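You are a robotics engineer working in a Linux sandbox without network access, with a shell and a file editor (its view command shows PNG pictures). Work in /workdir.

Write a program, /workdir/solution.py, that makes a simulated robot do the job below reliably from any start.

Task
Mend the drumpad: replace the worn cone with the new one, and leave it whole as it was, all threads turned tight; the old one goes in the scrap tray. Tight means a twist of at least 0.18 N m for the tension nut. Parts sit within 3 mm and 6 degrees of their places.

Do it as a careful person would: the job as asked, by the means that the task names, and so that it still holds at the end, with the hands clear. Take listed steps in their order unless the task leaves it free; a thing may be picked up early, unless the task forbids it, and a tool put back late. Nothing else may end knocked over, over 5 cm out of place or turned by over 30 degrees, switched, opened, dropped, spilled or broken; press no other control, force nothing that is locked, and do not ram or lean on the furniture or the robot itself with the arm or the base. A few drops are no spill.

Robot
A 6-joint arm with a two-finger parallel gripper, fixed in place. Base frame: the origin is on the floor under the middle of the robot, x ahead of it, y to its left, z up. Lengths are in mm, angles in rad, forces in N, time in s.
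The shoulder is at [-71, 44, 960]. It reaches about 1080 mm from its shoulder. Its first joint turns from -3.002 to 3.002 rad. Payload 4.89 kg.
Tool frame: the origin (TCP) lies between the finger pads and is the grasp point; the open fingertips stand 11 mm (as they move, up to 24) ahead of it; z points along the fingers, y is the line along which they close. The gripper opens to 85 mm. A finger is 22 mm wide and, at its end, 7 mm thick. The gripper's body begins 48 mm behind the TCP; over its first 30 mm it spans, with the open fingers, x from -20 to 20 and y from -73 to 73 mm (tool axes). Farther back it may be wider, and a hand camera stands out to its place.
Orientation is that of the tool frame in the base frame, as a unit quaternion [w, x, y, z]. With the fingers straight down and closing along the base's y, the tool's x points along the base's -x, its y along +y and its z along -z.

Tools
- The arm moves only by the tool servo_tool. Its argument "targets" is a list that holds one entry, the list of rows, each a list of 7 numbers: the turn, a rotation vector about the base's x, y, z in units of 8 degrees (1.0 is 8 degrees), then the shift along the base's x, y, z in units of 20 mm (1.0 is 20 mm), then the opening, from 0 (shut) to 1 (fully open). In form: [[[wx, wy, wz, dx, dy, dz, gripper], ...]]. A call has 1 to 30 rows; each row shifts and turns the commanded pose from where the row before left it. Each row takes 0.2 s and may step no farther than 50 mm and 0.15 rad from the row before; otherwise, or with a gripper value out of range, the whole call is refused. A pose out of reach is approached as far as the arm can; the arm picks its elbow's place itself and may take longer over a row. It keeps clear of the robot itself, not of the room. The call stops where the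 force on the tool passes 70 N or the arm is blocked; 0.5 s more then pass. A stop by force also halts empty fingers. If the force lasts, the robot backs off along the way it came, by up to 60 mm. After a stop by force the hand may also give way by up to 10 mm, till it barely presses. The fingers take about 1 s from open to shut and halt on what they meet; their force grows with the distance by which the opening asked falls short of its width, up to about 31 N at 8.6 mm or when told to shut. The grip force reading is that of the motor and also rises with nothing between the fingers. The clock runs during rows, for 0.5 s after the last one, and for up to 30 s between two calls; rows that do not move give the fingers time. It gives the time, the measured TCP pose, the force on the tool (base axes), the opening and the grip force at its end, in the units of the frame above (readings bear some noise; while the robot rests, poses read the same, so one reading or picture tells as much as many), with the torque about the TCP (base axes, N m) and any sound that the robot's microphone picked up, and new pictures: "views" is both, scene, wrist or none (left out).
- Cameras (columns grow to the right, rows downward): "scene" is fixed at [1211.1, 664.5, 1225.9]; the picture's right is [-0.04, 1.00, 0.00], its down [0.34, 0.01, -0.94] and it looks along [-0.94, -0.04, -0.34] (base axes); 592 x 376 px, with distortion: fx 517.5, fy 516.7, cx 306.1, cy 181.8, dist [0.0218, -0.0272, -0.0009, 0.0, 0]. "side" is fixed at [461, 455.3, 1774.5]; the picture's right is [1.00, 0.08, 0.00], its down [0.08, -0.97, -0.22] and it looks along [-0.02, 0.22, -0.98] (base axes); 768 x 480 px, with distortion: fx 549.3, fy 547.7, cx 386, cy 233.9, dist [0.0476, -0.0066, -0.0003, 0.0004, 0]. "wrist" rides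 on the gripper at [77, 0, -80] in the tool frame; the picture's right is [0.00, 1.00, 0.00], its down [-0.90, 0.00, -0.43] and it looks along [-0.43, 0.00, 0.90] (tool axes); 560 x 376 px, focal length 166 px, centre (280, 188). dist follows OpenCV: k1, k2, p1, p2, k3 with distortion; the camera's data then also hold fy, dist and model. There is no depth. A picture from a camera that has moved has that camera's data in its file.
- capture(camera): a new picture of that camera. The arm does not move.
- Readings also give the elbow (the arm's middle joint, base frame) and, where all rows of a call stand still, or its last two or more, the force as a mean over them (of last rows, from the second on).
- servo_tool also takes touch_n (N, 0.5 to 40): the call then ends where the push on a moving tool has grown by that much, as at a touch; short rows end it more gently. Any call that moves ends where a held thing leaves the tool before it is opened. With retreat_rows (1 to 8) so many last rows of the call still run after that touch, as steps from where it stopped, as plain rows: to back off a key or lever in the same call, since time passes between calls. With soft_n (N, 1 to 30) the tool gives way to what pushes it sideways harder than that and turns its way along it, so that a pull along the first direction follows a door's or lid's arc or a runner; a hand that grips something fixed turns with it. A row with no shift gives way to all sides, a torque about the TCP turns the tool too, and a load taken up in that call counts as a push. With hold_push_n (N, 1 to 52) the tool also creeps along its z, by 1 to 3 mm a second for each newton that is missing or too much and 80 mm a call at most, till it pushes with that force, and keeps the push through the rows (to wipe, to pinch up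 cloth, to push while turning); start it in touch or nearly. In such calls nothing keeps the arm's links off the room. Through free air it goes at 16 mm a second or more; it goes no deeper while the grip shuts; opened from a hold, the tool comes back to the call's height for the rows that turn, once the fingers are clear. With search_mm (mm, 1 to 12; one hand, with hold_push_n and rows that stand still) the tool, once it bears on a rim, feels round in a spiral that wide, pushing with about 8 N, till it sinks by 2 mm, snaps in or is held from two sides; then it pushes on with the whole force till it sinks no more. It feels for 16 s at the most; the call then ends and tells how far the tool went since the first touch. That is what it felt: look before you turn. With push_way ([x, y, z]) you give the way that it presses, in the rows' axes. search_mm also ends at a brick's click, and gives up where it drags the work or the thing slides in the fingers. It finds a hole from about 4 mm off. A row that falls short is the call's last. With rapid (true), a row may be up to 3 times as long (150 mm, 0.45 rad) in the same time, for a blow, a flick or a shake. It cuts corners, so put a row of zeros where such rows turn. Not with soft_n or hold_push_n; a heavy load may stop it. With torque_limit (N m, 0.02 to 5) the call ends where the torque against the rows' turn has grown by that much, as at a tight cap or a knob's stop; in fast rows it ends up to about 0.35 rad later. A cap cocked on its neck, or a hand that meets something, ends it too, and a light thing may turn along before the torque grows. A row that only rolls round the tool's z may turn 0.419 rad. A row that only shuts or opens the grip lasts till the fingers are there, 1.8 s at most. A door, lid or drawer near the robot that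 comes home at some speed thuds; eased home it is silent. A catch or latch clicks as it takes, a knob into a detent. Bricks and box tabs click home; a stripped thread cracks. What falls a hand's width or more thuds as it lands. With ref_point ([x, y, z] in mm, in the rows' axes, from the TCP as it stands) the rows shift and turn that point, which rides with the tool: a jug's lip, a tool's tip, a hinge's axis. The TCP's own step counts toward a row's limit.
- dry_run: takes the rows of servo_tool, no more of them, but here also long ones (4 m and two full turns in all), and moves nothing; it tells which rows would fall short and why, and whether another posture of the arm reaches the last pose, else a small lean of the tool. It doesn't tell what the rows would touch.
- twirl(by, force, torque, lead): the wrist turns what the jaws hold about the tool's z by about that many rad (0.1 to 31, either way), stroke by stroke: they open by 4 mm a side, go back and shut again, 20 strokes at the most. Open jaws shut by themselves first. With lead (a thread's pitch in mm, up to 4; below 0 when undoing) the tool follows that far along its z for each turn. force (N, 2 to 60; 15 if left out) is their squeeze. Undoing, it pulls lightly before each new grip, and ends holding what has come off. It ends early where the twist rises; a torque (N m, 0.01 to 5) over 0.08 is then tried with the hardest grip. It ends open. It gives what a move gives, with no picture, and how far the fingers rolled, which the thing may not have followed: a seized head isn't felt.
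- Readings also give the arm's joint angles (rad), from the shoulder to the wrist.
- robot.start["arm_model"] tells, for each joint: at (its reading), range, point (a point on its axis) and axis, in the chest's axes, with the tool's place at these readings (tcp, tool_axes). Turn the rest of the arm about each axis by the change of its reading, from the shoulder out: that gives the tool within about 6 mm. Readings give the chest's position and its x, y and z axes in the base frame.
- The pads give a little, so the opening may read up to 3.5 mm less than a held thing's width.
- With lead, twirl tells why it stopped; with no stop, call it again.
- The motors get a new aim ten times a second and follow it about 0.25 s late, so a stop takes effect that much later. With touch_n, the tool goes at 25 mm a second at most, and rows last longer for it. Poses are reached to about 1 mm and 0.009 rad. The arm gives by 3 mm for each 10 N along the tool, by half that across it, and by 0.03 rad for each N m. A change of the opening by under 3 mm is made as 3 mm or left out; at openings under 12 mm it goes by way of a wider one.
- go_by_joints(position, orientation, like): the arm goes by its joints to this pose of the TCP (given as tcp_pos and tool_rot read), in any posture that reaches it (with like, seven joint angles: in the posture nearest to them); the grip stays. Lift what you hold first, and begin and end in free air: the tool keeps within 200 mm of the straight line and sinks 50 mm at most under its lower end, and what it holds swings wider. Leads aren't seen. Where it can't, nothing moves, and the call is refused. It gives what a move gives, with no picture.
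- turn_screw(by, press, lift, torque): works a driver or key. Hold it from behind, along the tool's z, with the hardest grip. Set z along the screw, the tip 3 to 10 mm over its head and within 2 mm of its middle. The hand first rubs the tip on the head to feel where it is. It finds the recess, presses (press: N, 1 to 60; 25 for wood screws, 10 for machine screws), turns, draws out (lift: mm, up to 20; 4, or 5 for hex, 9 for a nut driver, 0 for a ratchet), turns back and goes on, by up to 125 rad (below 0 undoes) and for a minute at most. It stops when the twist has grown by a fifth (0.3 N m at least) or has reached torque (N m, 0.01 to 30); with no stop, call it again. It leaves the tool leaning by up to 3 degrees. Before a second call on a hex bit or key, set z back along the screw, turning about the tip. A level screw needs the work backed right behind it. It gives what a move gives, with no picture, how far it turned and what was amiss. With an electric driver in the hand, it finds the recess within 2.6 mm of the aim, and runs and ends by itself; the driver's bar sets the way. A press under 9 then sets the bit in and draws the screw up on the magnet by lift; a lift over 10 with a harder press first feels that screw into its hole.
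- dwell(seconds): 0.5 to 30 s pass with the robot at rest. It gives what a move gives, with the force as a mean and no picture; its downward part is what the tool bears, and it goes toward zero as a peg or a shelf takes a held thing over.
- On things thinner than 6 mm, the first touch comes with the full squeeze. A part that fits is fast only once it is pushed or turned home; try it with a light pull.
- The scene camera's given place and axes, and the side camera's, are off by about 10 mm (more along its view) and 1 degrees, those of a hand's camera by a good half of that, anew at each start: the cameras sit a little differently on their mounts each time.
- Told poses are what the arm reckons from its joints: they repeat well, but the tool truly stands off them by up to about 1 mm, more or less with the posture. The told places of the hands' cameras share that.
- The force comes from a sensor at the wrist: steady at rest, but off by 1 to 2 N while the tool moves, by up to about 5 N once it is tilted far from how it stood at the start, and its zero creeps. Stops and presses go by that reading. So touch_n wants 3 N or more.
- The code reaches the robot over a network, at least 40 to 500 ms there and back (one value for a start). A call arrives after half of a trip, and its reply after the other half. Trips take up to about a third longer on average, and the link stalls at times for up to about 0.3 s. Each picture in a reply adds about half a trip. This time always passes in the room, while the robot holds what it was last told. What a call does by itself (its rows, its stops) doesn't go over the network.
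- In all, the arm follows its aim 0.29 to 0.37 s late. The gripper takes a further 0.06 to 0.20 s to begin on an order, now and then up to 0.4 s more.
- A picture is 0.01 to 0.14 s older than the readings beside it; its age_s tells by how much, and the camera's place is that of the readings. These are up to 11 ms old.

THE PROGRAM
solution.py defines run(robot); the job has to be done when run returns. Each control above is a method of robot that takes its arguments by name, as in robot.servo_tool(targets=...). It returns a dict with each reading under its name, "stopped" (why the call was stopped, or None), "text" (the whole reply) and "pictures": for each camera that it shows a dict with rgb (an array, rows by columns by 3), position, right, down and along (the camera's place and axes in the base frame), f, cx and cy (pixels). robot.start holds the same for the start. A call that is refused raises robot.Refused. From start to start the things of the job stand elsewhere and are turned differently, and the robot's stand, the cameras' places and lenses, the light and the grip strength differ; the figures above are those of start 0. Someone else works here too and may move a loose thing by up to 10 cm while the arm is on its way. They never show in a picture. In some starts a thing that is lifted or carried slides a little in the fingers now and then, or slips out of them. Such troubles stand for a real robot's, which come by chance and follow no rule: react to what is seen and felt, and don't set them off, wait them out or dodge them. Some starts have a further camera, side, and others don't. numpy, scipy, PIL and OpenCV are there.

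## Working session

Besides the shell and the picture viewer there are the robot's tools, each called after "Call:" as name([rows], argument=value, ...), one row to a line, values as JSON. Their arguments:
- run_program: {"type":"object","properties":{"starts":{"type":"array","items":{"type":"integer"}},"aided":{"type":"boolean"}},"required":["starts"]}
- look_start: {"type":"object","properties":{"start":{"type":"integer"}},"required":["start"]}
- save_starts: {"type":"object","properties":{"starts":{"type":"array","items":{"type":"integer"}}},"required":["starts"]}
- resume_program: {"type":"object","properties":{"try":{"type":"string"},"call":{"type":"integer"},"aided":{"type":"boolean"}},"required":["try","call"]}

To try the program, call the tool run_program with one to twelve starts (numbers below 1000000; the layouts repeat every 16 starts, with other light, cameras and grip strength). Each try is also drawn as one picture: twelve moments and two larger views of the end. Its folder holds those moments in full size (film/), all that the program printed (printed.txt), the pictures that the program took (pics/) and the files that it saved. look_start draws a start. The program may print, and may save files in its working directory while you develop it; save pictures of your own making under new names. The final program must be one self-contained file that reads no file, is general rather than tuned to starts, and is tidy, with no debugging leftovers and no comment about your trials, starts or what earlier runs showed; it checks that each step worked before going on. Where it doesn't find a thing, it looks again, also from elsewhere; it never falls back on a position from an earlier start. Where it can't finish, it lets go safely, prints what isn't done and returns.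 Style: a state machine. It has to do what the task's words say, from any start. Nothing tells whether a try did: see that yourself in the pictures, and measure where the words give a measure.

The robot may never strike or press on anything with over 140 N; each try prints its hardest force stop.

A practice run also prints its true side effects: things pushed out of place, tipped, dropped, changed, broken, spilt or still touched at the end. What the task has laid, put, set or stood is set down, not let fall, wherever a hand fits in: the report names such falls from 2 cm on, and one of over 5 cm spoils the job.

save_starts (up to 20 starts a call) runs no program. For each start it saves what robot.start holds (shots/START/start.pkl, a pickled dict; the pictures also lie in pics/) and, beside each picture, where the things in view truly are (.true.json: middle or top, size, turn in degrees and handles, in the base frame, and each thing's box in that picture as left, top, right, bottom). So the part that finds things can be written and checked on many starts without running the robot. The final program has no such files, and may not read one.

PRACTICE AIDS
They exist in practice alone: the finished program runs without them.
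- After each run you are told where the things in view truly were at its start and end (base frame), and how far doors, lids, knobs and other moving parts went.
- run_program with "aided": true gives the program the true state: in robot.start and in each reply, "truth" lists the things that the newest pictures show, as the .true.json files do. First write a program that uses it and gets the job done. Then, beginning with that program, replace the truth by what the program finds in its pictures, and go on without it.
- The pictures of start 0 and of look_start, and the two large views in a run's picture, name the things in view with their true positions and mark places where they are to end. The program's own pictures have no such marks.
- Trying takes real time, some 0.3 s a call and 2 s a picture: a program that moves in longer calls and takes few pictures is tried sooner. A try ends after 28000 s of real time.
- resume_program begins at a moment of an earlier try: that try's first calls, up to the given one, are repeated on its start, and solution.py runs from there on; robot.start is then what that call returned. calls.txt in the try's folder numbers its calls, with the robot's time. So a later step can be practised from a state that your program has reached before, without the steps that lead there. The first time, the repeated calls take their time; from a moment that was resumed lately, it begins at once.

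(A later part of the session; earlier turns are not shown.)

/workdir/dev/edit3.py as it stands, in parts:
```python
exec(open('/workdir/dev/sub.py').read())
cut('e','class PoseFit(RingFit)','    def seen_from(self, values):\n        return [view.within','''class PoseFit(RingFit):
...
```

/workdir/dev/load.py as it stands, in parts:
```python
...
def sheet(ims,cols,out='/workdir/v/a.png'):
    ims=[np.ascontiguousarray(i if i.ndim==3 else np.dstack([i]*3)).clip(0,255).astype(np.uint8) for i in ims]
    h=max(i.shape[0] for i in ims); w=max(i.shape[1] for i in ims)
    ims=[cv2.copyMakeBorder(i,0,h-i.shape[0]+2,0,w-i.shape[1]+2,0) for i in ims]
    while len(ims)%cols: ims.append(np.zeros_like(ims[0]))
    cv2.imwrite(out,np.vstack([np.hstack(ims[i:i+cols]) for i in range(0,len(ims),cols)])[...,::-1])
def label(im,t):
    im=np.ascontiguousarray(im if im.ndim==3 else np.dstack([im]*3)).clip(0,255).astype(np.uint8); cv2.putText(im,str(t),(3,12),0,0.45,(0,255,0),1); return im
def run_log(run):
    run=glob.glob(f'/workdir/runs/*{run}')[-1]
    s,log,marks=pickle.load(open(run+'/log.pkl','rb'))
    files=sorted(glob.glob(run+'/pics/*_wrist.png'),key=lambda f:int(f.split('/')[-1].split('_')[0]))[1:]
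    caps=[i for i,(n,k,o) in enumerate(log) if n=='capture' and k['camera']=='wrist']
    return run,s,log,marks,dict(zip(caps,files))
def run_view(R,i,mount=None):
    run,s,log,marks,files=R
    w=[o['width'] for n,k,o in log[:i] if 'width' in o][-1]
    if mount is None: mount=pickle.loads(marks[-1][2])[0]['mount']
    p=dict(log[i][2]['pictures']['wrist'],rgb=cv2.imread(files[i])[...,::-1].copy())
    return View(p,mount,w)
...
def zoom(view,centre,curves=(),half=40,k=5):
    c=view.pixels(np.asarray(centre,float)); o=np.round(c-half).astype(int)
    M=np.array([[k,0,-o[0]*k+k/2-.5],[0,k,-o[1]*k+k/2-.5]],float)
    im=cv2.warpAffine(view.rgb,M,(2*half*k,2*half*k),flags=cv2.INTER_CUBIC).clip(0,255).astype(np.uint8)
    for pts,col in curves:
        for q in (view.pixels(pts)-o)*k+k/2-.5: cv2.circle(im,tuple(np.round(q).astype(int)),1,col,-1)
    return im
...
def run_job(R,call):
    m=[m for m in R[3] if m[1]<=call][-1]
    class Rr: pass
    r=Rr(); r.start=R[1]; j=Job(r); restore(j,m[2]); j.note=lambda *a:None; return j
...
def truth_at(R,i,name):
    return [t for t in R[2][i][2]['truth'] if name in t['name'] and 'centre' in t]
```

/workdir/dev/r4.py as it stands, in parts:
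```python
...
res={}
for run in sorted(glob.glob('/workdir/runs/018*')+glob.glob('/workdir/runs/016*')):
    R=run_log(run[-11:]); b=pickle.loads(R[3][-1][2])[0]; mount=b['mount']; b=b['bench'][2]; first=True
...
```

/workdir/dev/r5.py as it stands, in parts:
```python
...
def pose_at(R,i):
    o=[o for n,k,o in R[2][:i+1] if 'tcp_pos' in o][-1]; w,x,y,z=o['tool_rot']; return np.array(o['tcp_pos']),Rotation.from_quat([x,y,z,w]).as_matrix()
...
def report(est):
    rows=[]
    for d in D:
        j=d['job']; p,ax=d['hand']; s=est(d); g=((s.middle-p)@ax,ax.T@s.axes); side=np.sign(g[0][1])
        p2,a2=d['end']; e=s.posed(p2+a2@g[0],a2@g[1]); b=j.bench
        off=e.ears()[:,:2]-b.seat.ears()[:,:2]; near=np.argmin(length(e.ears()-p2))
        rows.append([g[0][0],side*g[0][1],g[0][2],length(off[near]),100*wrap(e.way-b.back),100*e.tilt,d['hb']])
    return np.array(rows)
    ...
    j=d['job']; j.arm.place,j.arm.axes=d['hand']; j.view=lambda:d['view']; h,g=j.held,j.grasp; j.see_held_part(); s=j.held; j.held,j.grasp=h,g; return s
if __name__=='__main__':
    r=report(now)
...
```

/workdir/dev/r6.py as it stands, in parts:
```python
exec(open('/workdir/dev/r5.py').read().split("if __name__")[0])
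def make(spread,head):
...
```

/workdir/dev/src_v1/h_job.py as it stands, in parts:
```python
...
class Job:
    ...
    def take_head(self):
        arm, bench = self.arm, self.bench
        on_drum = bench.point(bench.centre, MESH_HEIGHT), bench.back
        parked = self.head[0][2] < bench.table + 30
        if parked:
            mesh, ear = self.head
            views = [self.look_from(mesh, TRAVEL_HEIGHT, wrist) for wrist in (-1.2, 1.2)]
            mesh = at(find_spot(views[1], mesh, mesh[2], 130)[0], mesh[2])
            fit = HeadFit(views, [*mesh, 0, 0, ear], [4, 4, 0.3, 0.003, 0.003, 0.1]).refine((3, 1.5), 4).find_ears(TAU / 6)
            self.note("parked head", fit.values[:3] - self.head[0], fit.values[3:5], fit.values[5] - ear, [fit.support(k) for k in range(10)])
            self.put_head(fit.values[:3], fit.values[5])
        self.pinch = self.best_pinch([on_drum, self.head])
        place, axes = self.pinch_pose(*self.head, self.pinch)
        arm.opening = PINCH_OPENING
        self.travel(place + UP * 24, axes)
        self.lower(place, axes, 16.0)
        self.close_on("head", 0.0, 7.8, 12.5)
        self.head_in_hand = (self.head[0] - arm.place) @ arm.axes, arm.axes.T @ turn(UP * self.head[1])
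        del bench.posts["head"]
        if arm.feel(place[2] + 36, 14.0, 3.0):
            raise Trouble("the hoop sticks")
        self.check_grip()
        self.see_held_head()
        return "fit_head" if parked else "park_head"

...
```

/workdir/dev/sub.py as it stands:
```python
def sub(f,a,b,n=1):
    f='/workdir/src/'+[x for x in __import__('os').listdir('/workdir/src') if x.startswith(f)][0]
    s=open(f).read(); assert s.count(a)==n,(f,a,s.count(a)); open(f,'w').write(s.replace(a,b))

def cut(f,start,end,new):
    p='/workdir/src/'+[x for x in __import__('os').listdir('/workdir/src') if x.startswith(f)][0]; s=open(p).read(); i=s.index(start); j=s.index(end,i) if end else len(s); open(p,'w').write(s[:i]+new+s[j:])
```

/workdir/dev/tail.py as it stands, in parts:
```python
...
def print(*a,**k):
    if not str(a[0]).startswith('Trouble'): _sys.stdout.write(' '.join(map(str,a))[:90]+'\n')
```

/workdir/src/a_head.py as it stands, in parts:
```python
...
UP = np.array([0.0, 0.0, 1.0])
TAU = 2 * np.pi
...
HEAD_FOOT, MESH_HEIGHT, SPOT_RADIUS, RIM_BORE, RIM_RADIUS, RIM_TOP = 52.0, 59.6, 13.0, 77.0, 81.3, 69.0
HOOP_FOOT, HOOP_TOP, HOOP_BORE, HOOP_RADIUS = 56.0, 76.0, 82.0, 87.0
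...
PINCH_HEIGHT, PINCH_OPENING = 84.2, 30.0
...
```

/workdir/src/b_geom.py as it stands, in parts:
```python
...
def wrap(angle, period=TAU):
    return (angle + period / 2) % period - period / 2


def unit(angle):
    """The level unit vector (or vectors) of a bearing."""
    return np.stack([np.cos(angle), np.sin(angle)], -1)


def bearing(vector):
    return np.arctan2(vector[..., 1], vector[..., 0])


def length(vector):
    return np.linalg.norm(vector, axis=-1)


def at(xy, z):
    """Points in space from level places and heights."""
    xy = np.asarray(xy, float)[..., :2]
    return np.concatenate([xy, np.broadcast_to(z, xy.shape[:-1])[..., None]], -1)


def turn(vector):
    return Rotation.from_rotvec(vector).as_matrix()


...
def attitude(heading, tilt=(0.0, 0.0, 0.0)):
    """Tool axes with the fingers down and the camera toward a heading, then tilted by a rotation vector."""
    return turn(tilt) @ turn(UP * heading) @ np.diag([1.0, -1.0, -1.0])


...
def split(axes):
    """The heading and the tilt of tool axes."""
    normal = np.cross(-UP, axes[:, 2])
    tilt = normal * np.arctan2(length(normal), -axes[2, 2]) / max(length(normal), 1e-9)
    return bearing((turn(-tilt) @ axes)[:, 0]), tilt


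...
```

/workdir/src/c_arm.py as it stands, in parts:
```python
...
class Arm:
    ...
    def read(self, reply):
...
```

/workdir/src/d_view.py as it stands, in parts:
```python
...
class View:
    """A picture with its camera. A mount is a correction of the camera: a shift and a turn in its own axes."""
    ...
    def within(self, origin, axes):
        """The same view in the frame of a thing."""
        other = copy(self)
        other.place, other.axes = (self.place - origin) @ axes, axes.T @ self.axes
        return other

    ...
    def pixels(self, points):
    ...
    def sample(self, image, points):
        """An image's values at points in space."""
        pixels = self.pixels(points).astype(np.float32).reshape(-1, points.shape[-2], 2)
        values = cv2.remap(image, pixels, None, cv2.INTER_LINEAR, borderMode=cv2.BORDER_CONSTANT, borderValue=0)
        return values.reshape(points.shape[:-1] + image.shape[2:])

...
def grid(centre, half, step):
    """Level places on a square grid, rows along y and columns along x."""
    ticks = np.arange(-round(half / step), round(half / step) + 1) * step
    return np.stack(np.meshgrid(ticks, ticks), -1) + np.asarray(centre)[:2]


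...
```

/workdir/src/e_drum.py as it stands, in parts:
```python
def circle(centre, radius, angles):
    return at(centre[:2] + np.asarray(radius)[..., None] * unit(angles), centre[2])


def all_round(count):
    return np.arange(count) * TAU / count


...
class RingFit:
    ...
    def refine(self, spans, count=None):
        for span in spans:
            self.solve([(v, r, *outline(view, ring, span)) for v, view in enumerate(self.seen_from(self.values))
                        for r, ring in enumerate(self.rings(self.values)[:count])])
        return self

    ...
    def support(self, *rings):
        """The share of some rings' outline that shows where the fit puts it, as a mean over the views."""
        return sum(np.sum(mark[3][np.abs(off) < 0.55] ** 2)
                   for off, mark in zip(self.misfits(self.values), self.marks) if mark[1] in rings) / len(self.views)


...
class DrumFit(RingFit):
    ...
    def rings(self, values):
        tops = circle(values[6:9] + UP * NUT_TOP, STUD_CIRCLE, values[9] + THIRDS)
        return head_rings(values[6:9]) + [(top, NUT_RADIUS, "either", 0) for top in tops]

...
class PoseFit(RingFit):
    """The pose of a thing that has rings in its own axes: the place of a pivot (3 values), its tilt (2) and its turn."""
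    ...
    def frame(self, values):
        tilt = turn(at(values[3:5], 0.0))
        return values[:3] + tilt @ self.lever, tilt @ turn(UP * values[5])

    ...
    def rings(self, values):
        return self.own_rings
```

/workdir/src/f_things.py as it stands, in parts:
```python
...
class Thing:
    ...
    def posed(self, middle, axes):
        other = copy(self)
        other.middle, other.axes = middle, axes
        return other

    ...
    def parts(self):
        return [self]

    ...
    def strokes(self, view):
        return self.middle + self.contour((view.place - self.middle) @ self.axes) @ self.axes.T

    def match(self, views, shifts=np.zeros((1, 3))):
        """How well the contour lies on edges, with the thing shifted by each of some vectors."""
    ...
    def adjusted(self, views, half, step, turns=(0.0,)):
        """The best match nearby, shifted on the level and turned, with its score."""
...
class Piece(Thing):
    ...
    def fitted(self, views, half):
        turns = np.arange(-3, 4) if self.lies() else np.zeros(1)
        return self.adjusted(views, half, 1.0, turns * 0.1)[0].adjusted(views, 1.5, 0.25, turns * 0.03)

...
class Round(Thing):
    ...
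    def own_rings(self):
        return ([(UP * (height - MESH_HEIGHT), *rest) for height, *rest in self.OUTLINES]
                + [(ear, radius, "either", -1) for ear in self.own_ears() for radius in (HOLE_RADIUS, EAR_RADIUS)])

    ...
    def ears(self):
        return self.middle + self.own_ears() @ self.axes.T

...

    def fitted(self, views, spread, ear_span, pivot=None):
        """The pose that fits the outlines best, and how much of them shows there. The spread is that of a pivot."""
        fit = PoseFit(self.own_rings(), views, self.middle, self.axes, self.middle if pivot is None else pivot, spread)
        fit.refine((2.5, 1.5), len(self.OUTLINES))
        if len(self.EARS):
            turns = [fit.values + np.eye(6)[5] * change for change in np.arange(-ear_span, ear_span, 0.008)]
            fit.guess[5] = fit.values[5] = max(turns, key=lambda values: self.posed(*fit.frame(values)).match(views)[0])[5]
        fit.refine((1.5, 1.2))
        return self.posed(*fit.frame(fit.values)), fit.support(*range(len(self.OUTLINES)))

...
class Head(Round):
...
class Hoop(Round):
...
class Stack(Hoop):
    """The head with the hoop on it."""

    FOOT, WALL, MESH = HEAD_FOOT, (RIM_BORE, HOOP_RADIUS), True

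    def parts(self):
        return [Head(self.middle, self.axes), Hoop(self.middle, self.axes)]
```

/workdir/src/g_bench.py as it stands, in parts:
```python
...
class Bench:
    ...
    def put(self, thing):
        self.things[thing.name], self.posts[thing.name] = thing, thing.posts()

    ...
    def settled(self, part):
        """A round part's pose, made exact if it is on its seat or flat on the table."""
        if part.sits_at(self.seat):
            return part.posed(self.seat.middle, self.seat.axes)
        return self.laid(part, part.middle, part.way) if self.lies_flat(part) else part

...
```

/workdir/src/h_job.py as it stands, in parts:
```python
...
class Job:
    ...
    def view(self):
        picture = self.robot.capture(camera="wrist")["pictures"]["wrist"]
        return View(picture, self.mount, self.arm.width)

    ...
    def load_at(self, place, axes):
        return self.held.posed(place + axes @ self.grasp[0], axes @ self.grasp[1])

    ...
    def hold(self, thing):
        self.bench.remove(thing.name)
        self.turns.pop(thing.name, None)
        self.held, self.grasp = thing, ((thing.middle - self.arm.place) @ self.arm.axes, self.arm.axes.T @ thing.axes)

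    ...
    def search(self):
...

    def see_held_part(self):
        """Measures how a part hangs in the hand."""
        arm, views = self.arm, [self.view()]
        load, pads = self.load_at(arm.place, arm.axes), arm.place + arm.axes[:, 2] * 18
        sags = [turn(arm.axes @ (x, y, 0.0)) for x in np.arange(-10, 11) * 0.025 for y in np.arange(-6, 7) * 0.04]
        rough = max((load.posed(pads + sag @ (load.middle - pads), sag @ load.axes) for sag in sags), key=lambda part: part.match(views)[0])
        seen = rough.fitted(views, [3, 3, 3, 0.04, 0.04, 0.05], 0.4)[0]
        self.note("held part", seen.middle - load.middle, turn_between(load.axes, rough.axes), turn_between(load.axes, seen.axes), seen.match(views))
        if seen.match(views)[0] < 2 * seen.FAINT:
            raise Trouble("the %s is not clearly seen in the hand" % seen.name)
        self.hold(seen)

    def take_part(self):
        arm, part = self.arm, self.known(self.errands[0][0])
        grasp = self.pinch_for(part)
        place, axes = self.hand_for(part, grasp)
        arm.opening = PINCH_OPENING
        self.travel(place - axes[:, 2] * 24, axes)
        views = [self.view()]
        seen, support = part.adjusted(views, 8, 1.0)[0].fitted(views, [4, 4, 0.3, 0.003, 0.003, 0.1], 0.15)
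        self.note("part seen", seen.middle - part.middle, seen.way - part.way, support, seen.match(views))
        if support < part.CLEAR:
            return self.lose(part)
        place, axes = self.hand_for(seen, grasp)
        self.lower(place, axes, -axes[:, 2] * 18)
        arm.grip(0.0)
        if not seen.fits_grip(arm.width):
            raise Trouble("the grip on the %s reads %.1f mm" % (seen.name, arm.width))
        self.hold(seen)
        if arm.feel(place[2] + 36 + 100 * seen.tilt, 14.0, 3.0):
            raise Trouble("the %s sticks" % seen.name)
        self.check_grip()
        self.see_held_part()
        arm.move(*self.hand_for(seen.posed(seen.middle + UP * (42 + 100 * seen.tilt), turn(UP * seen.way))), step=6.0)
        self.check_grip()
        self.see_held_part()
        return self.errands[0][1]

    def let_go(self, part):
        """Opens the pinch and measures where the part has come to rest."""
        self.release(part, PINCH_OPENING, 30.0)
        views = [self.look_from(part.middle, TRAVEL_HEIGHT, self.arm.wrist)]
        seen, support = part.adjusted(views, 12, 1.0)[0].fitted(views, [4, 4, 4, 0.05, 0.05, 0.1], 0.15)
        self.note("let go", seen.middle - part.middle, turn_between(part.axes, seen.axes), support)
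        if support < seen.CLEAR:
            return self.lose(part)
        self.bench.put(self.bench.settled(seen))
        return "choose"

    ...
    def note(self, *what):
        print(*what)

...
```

```bash
cd /workdir && cat > dev/q.py <<'E'
exec(open('/workdir/dev/r6.py').read().split("out={}")[0])
e=make([.3,.3,.6,.05,.05,.05],0.7); ims=[]
for d in D:
    if (d['run'],d['i']) in (('109',362),('118',217),('109',142),('115',142)):
        s=e(d); v=d['view']; j=d['job']; prior=j.load_at(*d['hand'])
        c=min(prior.ears(),key=lambda p:length(p-d['hand'][0]))
        ims.append(label(zoom(v,c,[(s.strokes(v)[:,0],(255,0,0)),(prior.strokes(v)[-130:,0],(0,255,0))],half=45,k=4),d['run']+' %d'%d['i']))
        print(d['truth'][0]['yaw'],d['truth'][0]['tilt'],np.degrees([s.way,prior.way,j.bench.back])-90)
sheet(ims,4)
E
python dev/q.py
```

```text
46.0 3 [-314.54 -315.3    44.85]
46.0 3 [-313.57 -315.14   44.85]
43.0 4 [-316.59 -315.06   45.01]
-18.0 1 [-322.39 -314.7    45.07]
```

View /workdir/v/a.png

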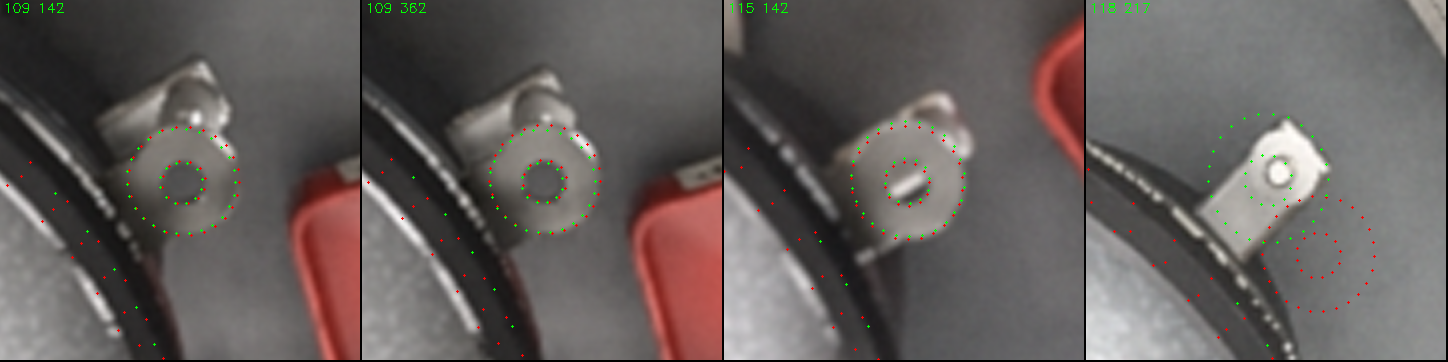

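```bash
cd /workdir && cat > dev/edit4.py <<'E'
exec(open('/workdir/dev/sub.py').read())
sub('f','''    FOOT, WALL, MESH = HEAD_FOOT, (RIM_BORE, HOOP_RADIUS), True
''','''    OUTLINES = (*Hoop.OUTLINES, Head.OUTLINES[0], (RIM_TOP, RIM_RADIUS, "darker", -1))
    FOOT, WALL, MESH = HEAD_FOOT, (RIM_BORE, HOOP_RADIUS), True
''')
sub('f','def fitted(self, views, spread, ear_span, pivot=None):','def fitted(self, views, spread, pivot=None):')
sub('f','np.arange(-ear_span, ear_span, 0.008)','np.arange(-TAU / 6, TAU / 6, 0.008)')
cut('h','    def see_held_part','        self.note("held part"','''    def see_held_part(self):
        """Measures how a part hangs in the hand: it can sag between the pads and slide round its own axis."""
        arm, views, (offset, own_axes) = self.arm, [self.view()], self.grasp
        load, pads = self.load_at(arm.place, arm.axes), arm.place + arm.axes[:, 2] * 18
        lever = 0.0, np.copysign(np.mean(load.WALL), offset[1]), PINCH_HEIGHT - MESH_HEIGHT - 18
        sags = [arm.axes @ turn((x, y, 0.0)) for x in np.arange(-14, 15) * 0.02 for y in np.arange(-7, 8) * 0.04]
        poses = [load.posed(pads + sag @ lever, sag @ attitude(bearing(own_axes[:, 0]))) for sag in sags]
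        rough = max(poses, key=lambda part: part.match(views)[0])
        seen = rough.fitted(views, [0.3, 0.3, 0.6, 0.03, 0.03, 0.05], pads)[0]
''')
sub('h','[4, 4, 0.3, 0.003, 0.003, 0.1], 0.15)','[4, 4, 0.3, 0.003, 0.003, 0.1])')
sub('h','''        seen, support = part.adjusted(views, 12, 1.0)[0].fitted(views, [4, 4, 4, 0.05, 0.05, 0.1], 0.15)''','''        seen, support = part.adjusted(views, 12, 1.0)[0].parts()[-1].fitted(views, [4, 4, 4, 0.05, 0.05, 0.1])''')
sub('h','self.bench.put(self.bench.settled(seen))','self.bench.put(self.bench.settled(part.posed(seen.middle, seen.axes)))')
E
python dev/edit4.py; cat > dev/r7.py <<'E'
exec(open('/workdir/dev/r5.py').read().split("D=[]")[0])
res={}
for run in sorted(glob.glob('/workdir/runs/019*')):
    R=run_log(run[-12:]); mount=pickle.loads(R[3][-1][2])[0]['mount']; n=0
    for l in open(run+'/notes.txt'):
        m=re.search(r'#(\d+) (part seen|held part|let go)',l)
        if not m: continue
        i=int(m.group(1))-1; t=truth_at(R,i,'hoop'); kind=m.group(2)
        if not t or (run[-3:]=='112' and i>168): continue
        t=t[0]; j=run_job(R,i); b=j.bench; v=run_view(R,i,mount); y=np.radians(t['yaw'])+np.pi/2; tc=np.array(t['centre'],float)+UP*(b.table-740); t0=time.time()
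        if kind=='held part':
            p,ax=j.arm.place,j.arm.axes=pose_at(R,i); j.view=lambda:v; c=tc-at(11.2*unit(y),6.4); j.hold(Stack(c,turn(UP*(y+0.3))))
            try: j.see_held_part()
            except Trouble: print('trouble',run[-3:],i)
            s=j.held; sup=0
        else:
            if t['tilt']>1: continue
            s=Stack(tc-at(11.2*unit(y),6.4)+(2,-2,0),turn(UP*(y+0.3))).adjusted([v],8,1.0)[0]
            s,sup=s.fitted([v],[4,4,.3,.003,.003,.1]) if kind=='part seen' else s.parts()[-1].fitted([v],[4,4,4,.05,.05,.1])
        e=[*(s.middle+s.axes@(11.2,0,6.4)-tc),np.degrees(s.tilt)-t['tilt'],np.degrees(wrap(s.way-y,TAU/3)),sup,s.match([v])[0],time.time()-t0]
        if abs(e[4])>1.8 or abs(e[3])>1.8: print(run[-3:],i,kind,t['tilt'],np.round(e,1))
        else: res.setdefault(kind,[]).append(e)
for k,r in res.items(): r=np.array(r); print(k,len(r),'mean',r.mean(0),'sd',r.std(0)[:5],'min',r[:,5:7].min(0))
E
python dev/r7.py; cat > dev/q.py <<'E'
exec(open('/workdir/dev/r5.py').read().split("if __name__")[0])
r=report(now); print(*[f"{d['run']}:{x[3]:.1f},{x[4]:.1f}>{x[6]:.0f}" for d,x in zip(D,r) if d['run']!='118'],sep='  ')
E
python dev/q.py
```

```text
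108 125 part seen 0 [-4.  -5.5  0.6  0.1 33.7  2.9  2.7  0.3]
109 243 held part 1 [-0.7 -0.3 -0.1  9.8  0.2  0.   1.3  0.6]
109 285 held part 0 [ 0.7 -0.4 -5.2  4.5 -0.5  0.   1.5  0.6]
109 324 held part 1 [ 0.7 -0.7 -4.5  3.3  0.5  0.   1.8  0.6]
109 341 held part 1 [-3.9 -5.8  1.1  1.6 27.1  0.   1.6  0.6]
109 358 held part 0 [ 0.8 -0.8 -3.4  3.2  0.2  0.   1.8  0.6]
109 362 held part 3 [-3.  -6.1 -6.7  3.6 29.9  0.   1.5  0.6]
109 401 held part 1 [ 0.5 -0.8 -4.5  3.3 -0.3  0.   1.7  0.6]
109 403 held part 3 [ -3.2 -14.7   1.5   0.1 -43.1   0.    1.5   0.6]
109 411 let go 0 [-0.2 -0.4  0.1  1.9 -0.4  1.5  1.7  0.3]
109 451 held part 0 [ 0.8 -0.6 -3.6  3.8 -0.4  0.   1.7  0.6]
109 453 held part 4 [-0.1 -0.7 -3.4 -3.  -0.1  0.   1.9  0.6]
109 455 held part 4 [ -2.8 -12.7  -4.4  -1.8 -55.7   0.    1.7   0.6]
109 459 held part 3 [-3.3 -6.   0.5 -2.5 28.6  0.   1.6  0.6]
109 491 held part 0 [ 0.  -1.  -3.9  4.  -0.2  0.   1.7  0.6]
109 493 held part 0 [-0.1 -0.9 -4.4  3.7 -0.3  0.   1.7  0.6]
109 513 held part 0 [ 0.2 -1.3 -7.7  5.6 -0.   0.   1.5  0.6]
111 489 held part 1 [-0.1 -0.4 -4.3  3.   0.3  0.   1.8  0.6]
112 128 held part 1 [-0.1 -0.2 -3.4  2.3  0.5  0.   1.7  0.6]
113 190 part seen 0 [-5.1 -1.1  0.5  0.4 27.5  2.5  2.9  0.3]
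113 233 held part 0 [-0.3 -0.1  0.4  2.7 -0.1  0.   1.7  0.6]
113 235 held part 5 [ 0.5 -0.8  0.5 11.1  1.1  0.   1.4  0.6]
113 237 held part 6 [  6.7   0.5  -4.5  -4.2 -31.1   0.    1.7   0.6]
113 243 held part 6 [-2.3 -9.3 -8.6 -3.4 45.2  0.   1.6  0.6]
114 229 held part 0 [-1.   0.3 -5.5  4.1  0.1  0.   1.2  0.7]
114 259 let go 0 [ -5.7  -7.    1.5   3.4 -53.1   0.6   1.    0.3]
114 340 let go 0 [-6.7 -5.4  0.6  3.5 56.9  0.6  1.1  0.3]
115 138 held part 0 [  6.4   3.4  -0.2   2.7 -40.    0.    1.8   0.6]
115 147 held part 4 [-2.7 -5.2 -0.   1.5 26.3  0.   1.3  0.6]
115 158 held part 3 [ -1.6 -14.8  -2.6   2.3 -43.9   0.    1.2   0.6]
trouble 115 163
115 163 held part 0 [-2.  -2.7  0.   0.  17.2  0.   2.1  0.6]
trouble 115 170
115 170 held part 4 [-1.9 -2.7  0.  -4.  17.2  0.   0.9  0.6]
trouble 115 176
115 176 held part 3 [-1.9 -2.7  0.  -3.  17.2  0.   1.1  0.6]
trouble 115 182
115 182 held part 1 [-2.  -2.7  0.  -1.  17.2  0.   1.8  0.6]
trouble 115 187
115 187 held part 8 [-1.8 -2.8  0.  -8.  17.2  0.   0.8  0.6]
trouble 115 194
115 194 held part 4 [-2.3 -2.4  0.  -4.  17.2  0.   1.4  0.6]
117 128 held part 1 [-0.6  0.1 -4.8  3.1 -0.6  0.   1.5  0.6]
117 130 held part 1 [-0.6 -0.  -4.7  2.2  0.   0.   1.5  0.6]
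118 213 held part 1 [-0.7 -1.4 -1.1  1.7 13.8  0.   1.8  0.6]
118 215 held part 3 [-0.8 -1.  -0.8 -0.7 14.3  0.   1.8  0.6]
118 302 part seen 0 [-4.7  5.6  0.3  0.1 35.7  2.7  2.7  0.3]
118 339 part seen 0 [-4.3  6.1  0.1  0.  35.5  2.7  2.9  0.3]
118 345 held part 1 [-0.6 -0.6 -5.3  3.7  0.4  0.   1.6  0.6]
118 363 held part 0 [-2.2 -0.5 -6.3  4.3  1.   0.   1.9  0.6]
118 365 held part 3 [-1.   0.  -5.9 -2.   0.2  0.   1.9  0.6]
118 367 held part 1 [-0.6  0.  -5.5  1.9  1.   0.   1.8  0.6]
118 412 held part 0 [-0.3  0.  -1.2  2.4  0.3  0.   1.6  0.6]
118 428 held part 2 [-0.9  0.4 -3.2  1.9  1.2  0.   1.4  0.6]
held part 140 mean [-0.73 -0.24  0.15 -0.07  0.18  0.    2.39  0.58] sd [0.53 0.53 0.74 0.55 0.34] min [0.   1.09]
let go 60 mean [-0.31 -0.42  0.16  0.59  0.12  1.43  1.81  0.26] sd [0.54 0.62 0.47 0.37 0.33] min [1.   1.51]
part seen 94 mean [-0.62 -0.32  0.29  0.23  0.19  2.55  2.77  0.3 ] sd [0.54 0.54 0.19 0.08 0.3 ] min [1.94 2.03]
109:2.6,2.8>14  109:0.8,0.9>-0  109:0.4,0.3>0  109:0.4,0.1>-1  109:0.4,0.7>0  109:26.6,27.1>-6  109:0.4,-0.1>-2  109:89.7,-93.5>15  109:0.4,-0.6>1  111:0.6,1.4>-2  111:0.6,0.6>-1  112:0.7,0.3>0  113:0.2,0.9>0  113:28.9,-27.7>-5  113:24.1,24.3>4  114:0.4,-0.0>1  114:0.4,0.1>1  114:0.5,-0.4>1  114:0.9,-0.3>1  114:0.8,-1.6>7  114:0.3,1.0>-1  114:0.5,0.1>1  115:0.4,-2.7>9
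```

```bash
cd /workdir && cat > dev/mk8.py <<'E'
exec(open('/workdir/dev/r5.py').read().split("D=[]")[0])
D=[]
for run in sorted(glob.glob('/workdir/runs/019*')+glob.glob('/workdir/runs/018*')+glob.glob('/workdir/runs/016*')):
    R=run_log(run.split('/')[-1]); d=pickle.loads(R[3][-1][2])[0]; mount=d['mount']; table=d['bench'][2]['table']
    for l in open(run+'/notes.txt'):
        m=re.search(r'#(\d+) (part seen|held part|let go|held head)',l)
        if not m: continue
        i=int(m.group(1))-1; t=truth_at(R,i,'hoop'); kind=m.group(2).replace('head','part')
        if not t: continue
        t=t[0]; w=[o['width'] for n,k,o in R[2][:i] if 'width' in o][-1]
        D.append(dict(run=run[-3:],i=i,kind=kind,pic=dict(R[2][i][2]['pictures']['wrist'],rgb=cv2.imread(R[4][i])[...,::-1].copy()),mount=mount,width=w,hand=pose_at(R,i),y=np.radians(t['yaw'])+np.pi/2,tc=np.array(t['centre'],float)+UP*(table-740),tilt=t['tilt']))
pickle.dump(D,open('/workdir/dev/rings.pkl','wb')); print(len(D))
E
python dev/mk8.py; cat > dev/r8.py <<'E'
exec(open('/workdir/dev/load.py').read())
import sys
from multiprocessing import Pool
D=pickle.load(open('/workdir/dev/rings.pkl','rb'))
def s_light(self,views,middles,axes,rings):
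    score=0
    for view in views:
        eye=(view.place-self.middle)@self.axes
        for centre,radius,kind,side in rings:
            a=all_round(48 if radius>40 else 20); a=a[side*(unit(a)@(eye-centre)[:2]-radius)>=0]
            if not len(a): continue
            own=circle(centre,radius+np.array([[-1.],[0.],[1.]])*length(eye-centre)/view.focal[0]*1.3,a).reshape(-1,3)
            img=np.where(view.clear>0,view.light,np.nan).astype(np.float32)
            inner,mid,outer=np.split(view.sample(img,middles[:,None]+own@axes.transpose(0,2,1)),3,axis=1)
            st={'lighter':outer-inner,'darker':inner-outer,'either':abs(outer-inner),'line':np.minimum(inner,outer)-mid}[kind]
            score=score+np.nan_to_num(np.clip(st,-.1,.2)*(inner>0)*(outer>0)).sum(1)
    return score
def s_edge(self,views,middles,axes,rings):
    score=0
    for view in views:
        eye=(view.place-self.middle)@self.axes
        for centre,radius,kind,side in rings:
            a=all_round(48 if radius>40 else 24); a=a[side*(unit(a)@(eye-centre)[:2]-radius)>=0]
            if not len(a): continue
            own=circle(centre,radius,np.concatenate([a-.05,a+.05]))
            p,q=np.split(view.pixels(middles[:,None]+own@axes.transpose(0,2,1)).astype(np.float32),2,axis=1)
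            score=score-(cv2.remap(view.edges,(p+q)/2,None,cv2.INTER_LINEAR)*unit(2*bearing(q-p))).sum((1,2))
    return score
def one(a):
    d,S1,S2=a; v=View(d['pic'],d['mount'],d['width']); p,ax=d['hand']; y,tc=d['y'],d['tc']; c=tc-at(11.2*unit(y),6.4); t0=time.time()
    held=d['kind']=='held part'; cls=Hoop if held and d['width']<7.5 else Stack
    if held:
        pads=p+ax[:,2]*18; lever=np.array([0,np.copysign(np.mean(cls.WALL),((c-p)@ax)[1]),6.6])
        sags=ax@Rotation.from_rotvec(at(grid((0,0),0.3,0.007).reshape(-1,2),0.)).as_matrix()
        own=attitude(bearing(at(unit(y+0.3),0)@ax)); s=cls(pads+ax@lever,ax@own)
        k=np.argmax(S1(s,[v],pads+sags@lever,sags@own,s.own_rings()[:len(s.OUTLINES)])); s=cls(pads+sags[k]@lever,sags[k]@own); spread=[.3,.3,.6,.02,.02,.05]; pv=pads
    else:
        if d['tilt']>1: return None
        s=Stack(c+(2,-2,0),turn(UP*(y+0.3))).adjusted([v],8,1.0)[0]; spread=[4,4,.3,.003,.003,.1]
        if d['kind']=='let go': s=s.parts()[-1]; spread=[4,4,4,.05,.05,.1]
        pv=s.middle
    n=len(s.OUTLINES); fit=PoseFit(s.own_rings(),[v],s.middle,s.axes,pv,spread).refine((2,1.5),n); s=s.posed(*fit.frame(fit.values))
    ch=np.arange(-TAU/6,TAU/6,.006); sc=S2(s,[v],s.middle[None],s.axes@Rotation.from_rotvec(UP*ch[:,None]).as_matrix(),[r[:3]+(0,) for r in s.own_rings()[n:]])
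    k=np.argmax(sc); margin=sc[k]/max(sc[np.abs(ch-ch[k])>.08].max(),1e-6)
    fit.guess[5]=fit.values[5]=fit.values[5]+ch[k]; fit.refine((1.5,1.2)); s=s.posed(*fit.frame(fit.values))
    return [*(s.middle+s.axes@(11.2,0,6.4)-tc),np.degrees(s.tilt)-d['tilt'],np.degrees(wrap(s.way-y,TAU/3)),fit.support(*range(n)),min(margin,9),time.time()-t0]
if __name__=='__main__':
  for S1,S2 in ((s_light,s_light),(s_edge,s_edge)):
    with Pool(8) as P: out=P.map(one,[(d,S1,S2) for d in D])
    res={}; bad=[]
    for d,e in zip(D,out):
        if e is None: continue
        if abs(e[4])>1.8 or abs(e[3])>1.8: bad.append(f"{d['run']}/{d['i']}{d['kind'][0]}({e[3]:.0f},{e[4]:.0f})")
        else: res.setdefault(d['kind'],[]).append(e)
    print(S1.__name__,len(bad),*bad[:24])
    for k,r in res.items(): r=np.array(r); print('  ',k,len(r),'mean',r.mean(0),'sd',r.std(0)[:5],'min',r[:,5:7].min(0))
E
nproc; OMP_NUM_THREADS=1 python dev/r8.py
```

```text
471
2
s_light 66 t74/265h(1,-36) t74/267h(3,-37) t79/119h(-0,-41) t79/121h(0,-60) t79/174h(-0,-38) t79/176h(0,-39) t79/178h(-0,-58) t79/182h(-0,-58) t79/188h(0,-59) 102/202h(0,31) 102/204h(-0,34) 102/209h(0,35) 102/228h(-0,31) 102/230h(0,31) 102/237h(-0,29) 102/251h(-0,29) 102/260h(-0,29) 104/135h(-1,-31) 104/137h(-0,-28) 106/406h(3,-0) 106/408h(-2,-1) 106/533h(2,1) 106/577h(5,0) t96/201h(-0,7)
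   held part 256 mean [-0.36 -0.32  0.45 -0.05  0.07  1.94  1.25  1.34] sd [0.77 0.6  0.47 0.51 0.48] min [1.2  1.01]
   let go 61 mean [-0.37 -0.33  0.12  0.6   0.09  1.43  1.38  0.46] sd [0.78 0.9  0.44 0.34 0.34] min [0.64 1.17]
   part seen 85 mean [-0.61 -0.3   0.29  0.23  0.24  2.57  1.38  0.64] sd [0.53 0.51 0.2  0.09 0.31] min [1.89 1.03]
s_edge 49 t79/121h(2,-52) 102/202h(2,-0) 102/209h(-1,44) 106/352h(2,-59) 106/371h(0,58) 106/381h(4,52) 106/458h(7,-51) 106/481h(4,-48) 106/488h(8,-47) 106/535h(2,1) 106/558h(2,-1) t96/136h(0,29) t96/199h(4,25) t96/201h(-0,-52) t98/131h(9,-4) 108/125p(0,39) 109/217p(0,-49) 109/258p(0,45) 109/300p(0,-51) 109/336p(0,-49) 109/393p(0,-49) 109/411l(2,-0) 109/506p(0,-49) 110/133p(0,28)
   held part 284 mean [-0.36 -0.35  0.43 -0.04  0.07  1.92  2.47  1.16] sd [0.72 0.61 0.48 0.47 0.5 ] min [1.19 1.03]
   let go 60 mean [-0.31 -0.41  0.17  0.6   0.11  1.43  6.04  0.49] sd [0.53 0.63 0.45 0.35 0.33] min [1.   1.35]
   part seen 75 mean [-0.58 -0.36  0.31  0.24  0.22  2.55  2.89  0.57] sd [0.53 0.49 0.19 0.08 0.26] min [1.95 1.02]
```

```bash
cd /workdir && cat > dev/q.py <<'E'
exec(open('/workdir/dev/r8.py').read().split("if __name__")[0])
ims=[]
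for key in ('t79/121','102/209','106/371','t96/136','108/125','109/217','110/133','104/135'):
    d=[d for d in D if f"{d['run']}/{d['i']}"==key][0]; v=View(d['pic'],d['mount'],d['width'])
    s=Stack(d['tc']-at(11.2*unit(d['y']),6.4),turn(UP*d['y'])); c=min(s.ears(),key=lambda p:length(p-d['hand'][0]))
    ims.append(label(zoom(v,c,[(s.ears(),(255,0,0))],half=70,k=2),key))
sheet(ims,4)
E
python dev/q.py
```

```text
(no output)
```

View /workdir/v/a.png

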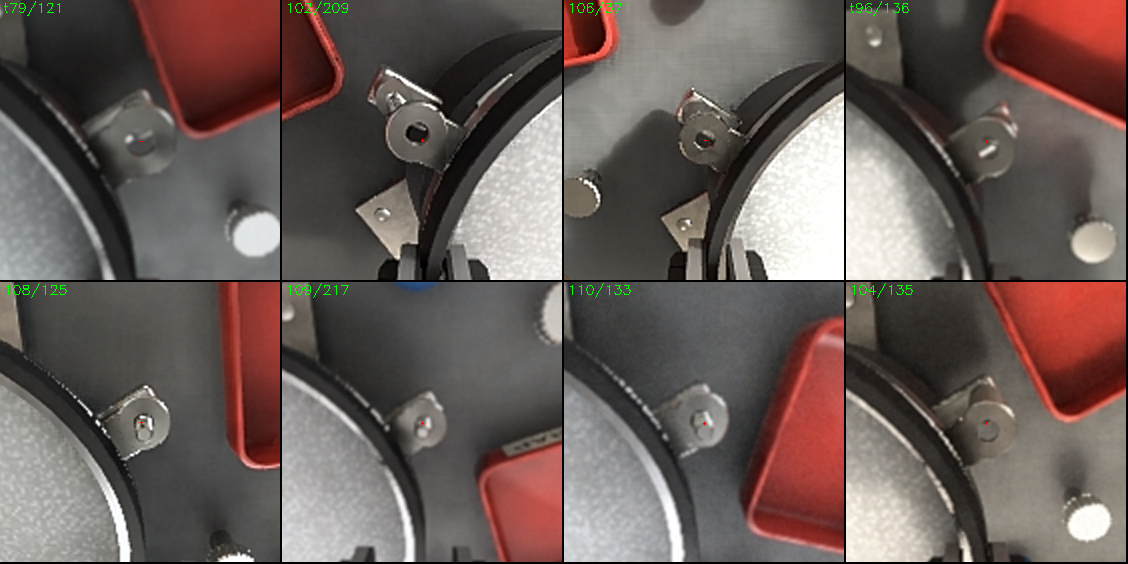

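```bash
cd /workdir && cat > dev/q.py <<'E'
exec(open('/workdir/dev/r8.py').read().split("if __name__")[0])
ims=[]
for key in ('108/125','109/217'):
    d=[d for d in D if f"{d['run']}/{d['i']}"==key][0]; v=View(d['pic'],d['mount'],d['width'])
    s=Stack(d['tc']-at(11.2*unit(d['y']),6.4),turn(UP*d['y'])).adjusted([v],4,1.)[0].fitted([v],[4,4,.3,.003,.003,.1])[0]; s=Stack(s.middle,turn(UP*d['y']))
    ch=np.arange(-TAU/6,TAU/6,.006); sc=np.array([s_edge(s,[v],s.middle[None],s.axes@Rotation.from_rotvec(UP*ch[:,None]).as_matrix(),[r[:3]+(0,)]) for r in s.own_rings()[6:]])
    k=np.argmax(sc.sum(0)); k0=np.argmax(sc.sum(0)*(abs(ch)<.05)); print(key,ch[k],sc[:,k],ch[k0],sc[:,k0])
    e=v.edges; im=np.dstack([128+127*e[...,0],128+127*e[...,1],128+0*e[...,0]]); 
    for q in v.pixels(Stack(s.middle,s.axes@turn(UP*ch[k])).ears()): cv2.circle(im,tuple(q.astype(int)),12,(0,0,255),1)
    ims.append(im)
sheet(ims,2)
E
python dev/q.py
```

```text
108/125 0.0028024488034033013 [ 0.    0.    3.04  7.61 -1.02 -0.8 ] 0.0028024488034033013 [ 0.    0.    3.04  7.61 -1.02 -0.8 ]
109/217 -0.8611975511965975 [2.87 3.86 3.28 3.18 0.04 0.36] 0.008802448803403307 [ 0.    0.    3.33  8.72 -0.89 -0.45]
```

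View /workdir/v/a.png

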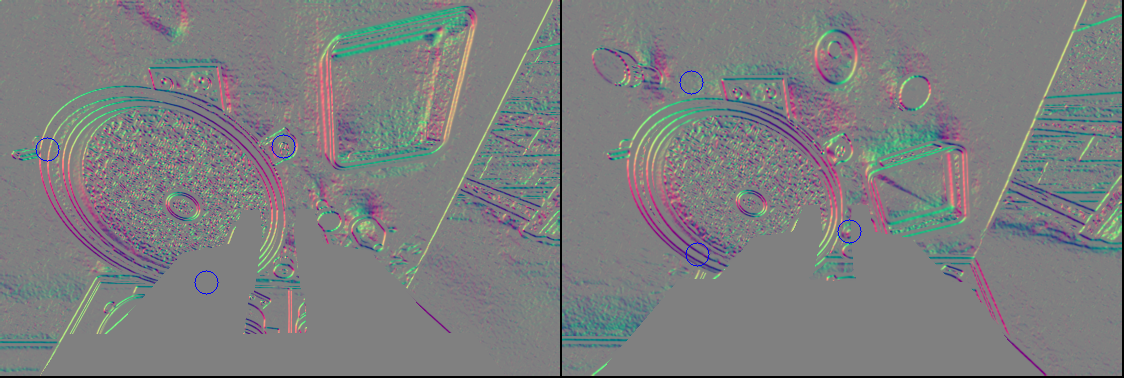

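```bash
cd /workdir && cat > dev/r9.py <<'E'
exec(open('/workdir/dev/r8.py').read().split("def one")[0])
import os
def pose(d):
    v=View(d['pic'],d['mount'],d['width']); p,ax=d['hand']; y,tc=d['y'],d['tc']; c=tc-at(11.2*unit(y),6.4)
    held=d['kind']=='held part'; cls=Hoop if held and d['width']<7.5 else Stack
    if held:
        pads=p+ax[:,2]*18; lever=np.array([0,np.copysign(np.mean(cls.WALL),((c-p)@ax)[1]),6.6])
        sags=ax@Rotation.from_rotvec(at(grid((0,0),0.3,0.0075).reshape(-1,2),0.)).as_matrix()
        own=attitude(bearing(at(unit(y),0)@ax)); s=cls(pads+ax@lever,ax@own)
        k=np.argmax(s_light(s,[v],pads+sags@lever,sags@own,s.own_rings()[:len(s.OUTLINES)])); s=cls(pads+sags[k]@lever,sags[k]@own); spread=[.3,.3,.6,.02,.02,.05]; pv=pads
    else:
        if d['tilt']>1: return None
        s=Stack(c+(2,-2,0),turn(UP*(y))).adjusted([v],8,1.0)[0]; spread=[4,4,.3,.003,.003,.1]
        if d['kind']=='let go': s=s.parts()[-1]; spread=[4,4,4,.05,.05,.1]
        pv=s.middle
    fit=PoseFit(s.own_rings(),[v],s.middle,s.axes,pv,spread).refine((2,1.5),len(s.OUTLINES)); return fit.frame(fit.values)
if __name__=='__main__':
  if not os.path.exists('/workdir/dev/poses.pkl'):
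    with Pool(2) as P: pickle.dump(P.map(pose,D),open('/workdir/dev/poses.pkl','wb'))
  PS=pickle.load(open('/workdir/dev/poses.pkl','rb')); M={}
  for d,ps in zip(D,PS):
    if ps is None: continue
    v=View(d['pic'],d['mount'],d['width']); s=Hoop(*ps); w=v.within(*ps)
    if abs(np.degrees(s.tilt)-d['tilt'])>1.8: continue
    ch=all_round(900); a=all_round(32); ears=at(100*unit(ch),0.4); vis=((ears-w.place)[:,:2]*unit(ch)).sum(1)*16<8*w.place[2]
    def edge(r):
        P=[w.pixels(ears[:,None]+at(r*unit(a+e),0.)).astype(np.float32) for e in(-.05,.05)]
        return -(cv2.remap(v.edges,(P[0]+P[1])/2,None,cv2.INTER_LINEAR)*unit(2*bearing(P[1]-P[0]))).sum(2)
    col=cv2.GaussianBlur(np.log(v.rgb+25),(0,0),.6); gy,gx=np.gradient(col,axis=(0,1)); F=np.dstack([(gx**2-gy**2).mean(2),(2*gx*gy).mean(2)]); F=(F/(length(F)+.012**2)[...,None]*cv2.erode(v.clear,np.ones((3,3)))[...,None]).astype(np.float32)
    def edge2(r):
        P=[w.pixels(ears[:,None]+at(r*unit(a+e),0.)).astype(np.float32) for e in(-.05,.05)]
        return -(cv2.remap(F,(P[0]+P[1])/2,None,cv2.INTER_LINEAR)*unit(2*bearing(P[1]-P[0]))).sum(2)
    S={'edge':edge(3.7).mean(1)+edge(9.4).mean(1),'edge outer2':edge(3.7).mean(1)*.4+edge(9.4).mean(1),'soft':edge2(3.7).mean(1)+edge2(9.4).mean(1),'soft outer2':edge2(3.7).mean(1)*.4+edge2(9.4).mean(1)}
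    for k,sc in S.items():
        sc=(sc*vis).reshape(3,-1).sum(0); e=np.abs(wrap(s.way+ch[:300]-d['y'],TAU/3))
        M.setdefault(k,[]).append((sc[e<.04].max(),sc[e>.08].max(),f"{d['run']}/{d['i']}{d['kind'][0]}"))
  for k,m in M.items():
    r=np.array([a/b for a,b,_ in m]); print(k,len(r),'fail',(r<1).sum(),'pct',np.percentile(r,[0,1,5,25,50]),'true',np.percentile([a for a,_,_ in m],[0,5,50]),'false',np.percentile([a for _,a,_ in m],[50,95,100]),[m[i][2] for i in np.argsort(r)[:5]])
E
OMP_NUM_THREADS=1 python dev/r9.py
```

```text
edge 454 fail 7 pct [0.56 0.94 1.41 2.66 3.82] true [0.16 0.43 0.82] false [0.2  0.37 0.49] ['108/125p', '114/259l', '114/342p', '110/133p', '114/381p']
edge outer2 454 fail 4 pct [0.52 1.38 1.72 2.63 3.61] true [0.11 0.35 0.55] false [0.16 0.25 0.35] ['114/259l', '108/125p', '110/133p', '119/124p', '114/342p']
soft 454 fail 3 pct [0.7  1.16 1.5  2.24 2.99] true [0.45 0.86 1.45] false [0.46 0.75 0.99] ['108/125p', '114/259l', '116/110p', '114/342p', '114/305p']
soft outer2 454 fail 3 pct [0.74 1.32 1.63 2.16 2.84] true [0.28 0.67 0.98] false [0.34 0.52 0.73] ['108/125p', '110/133p', '114/259l', '119/124p', '115/117p']
```

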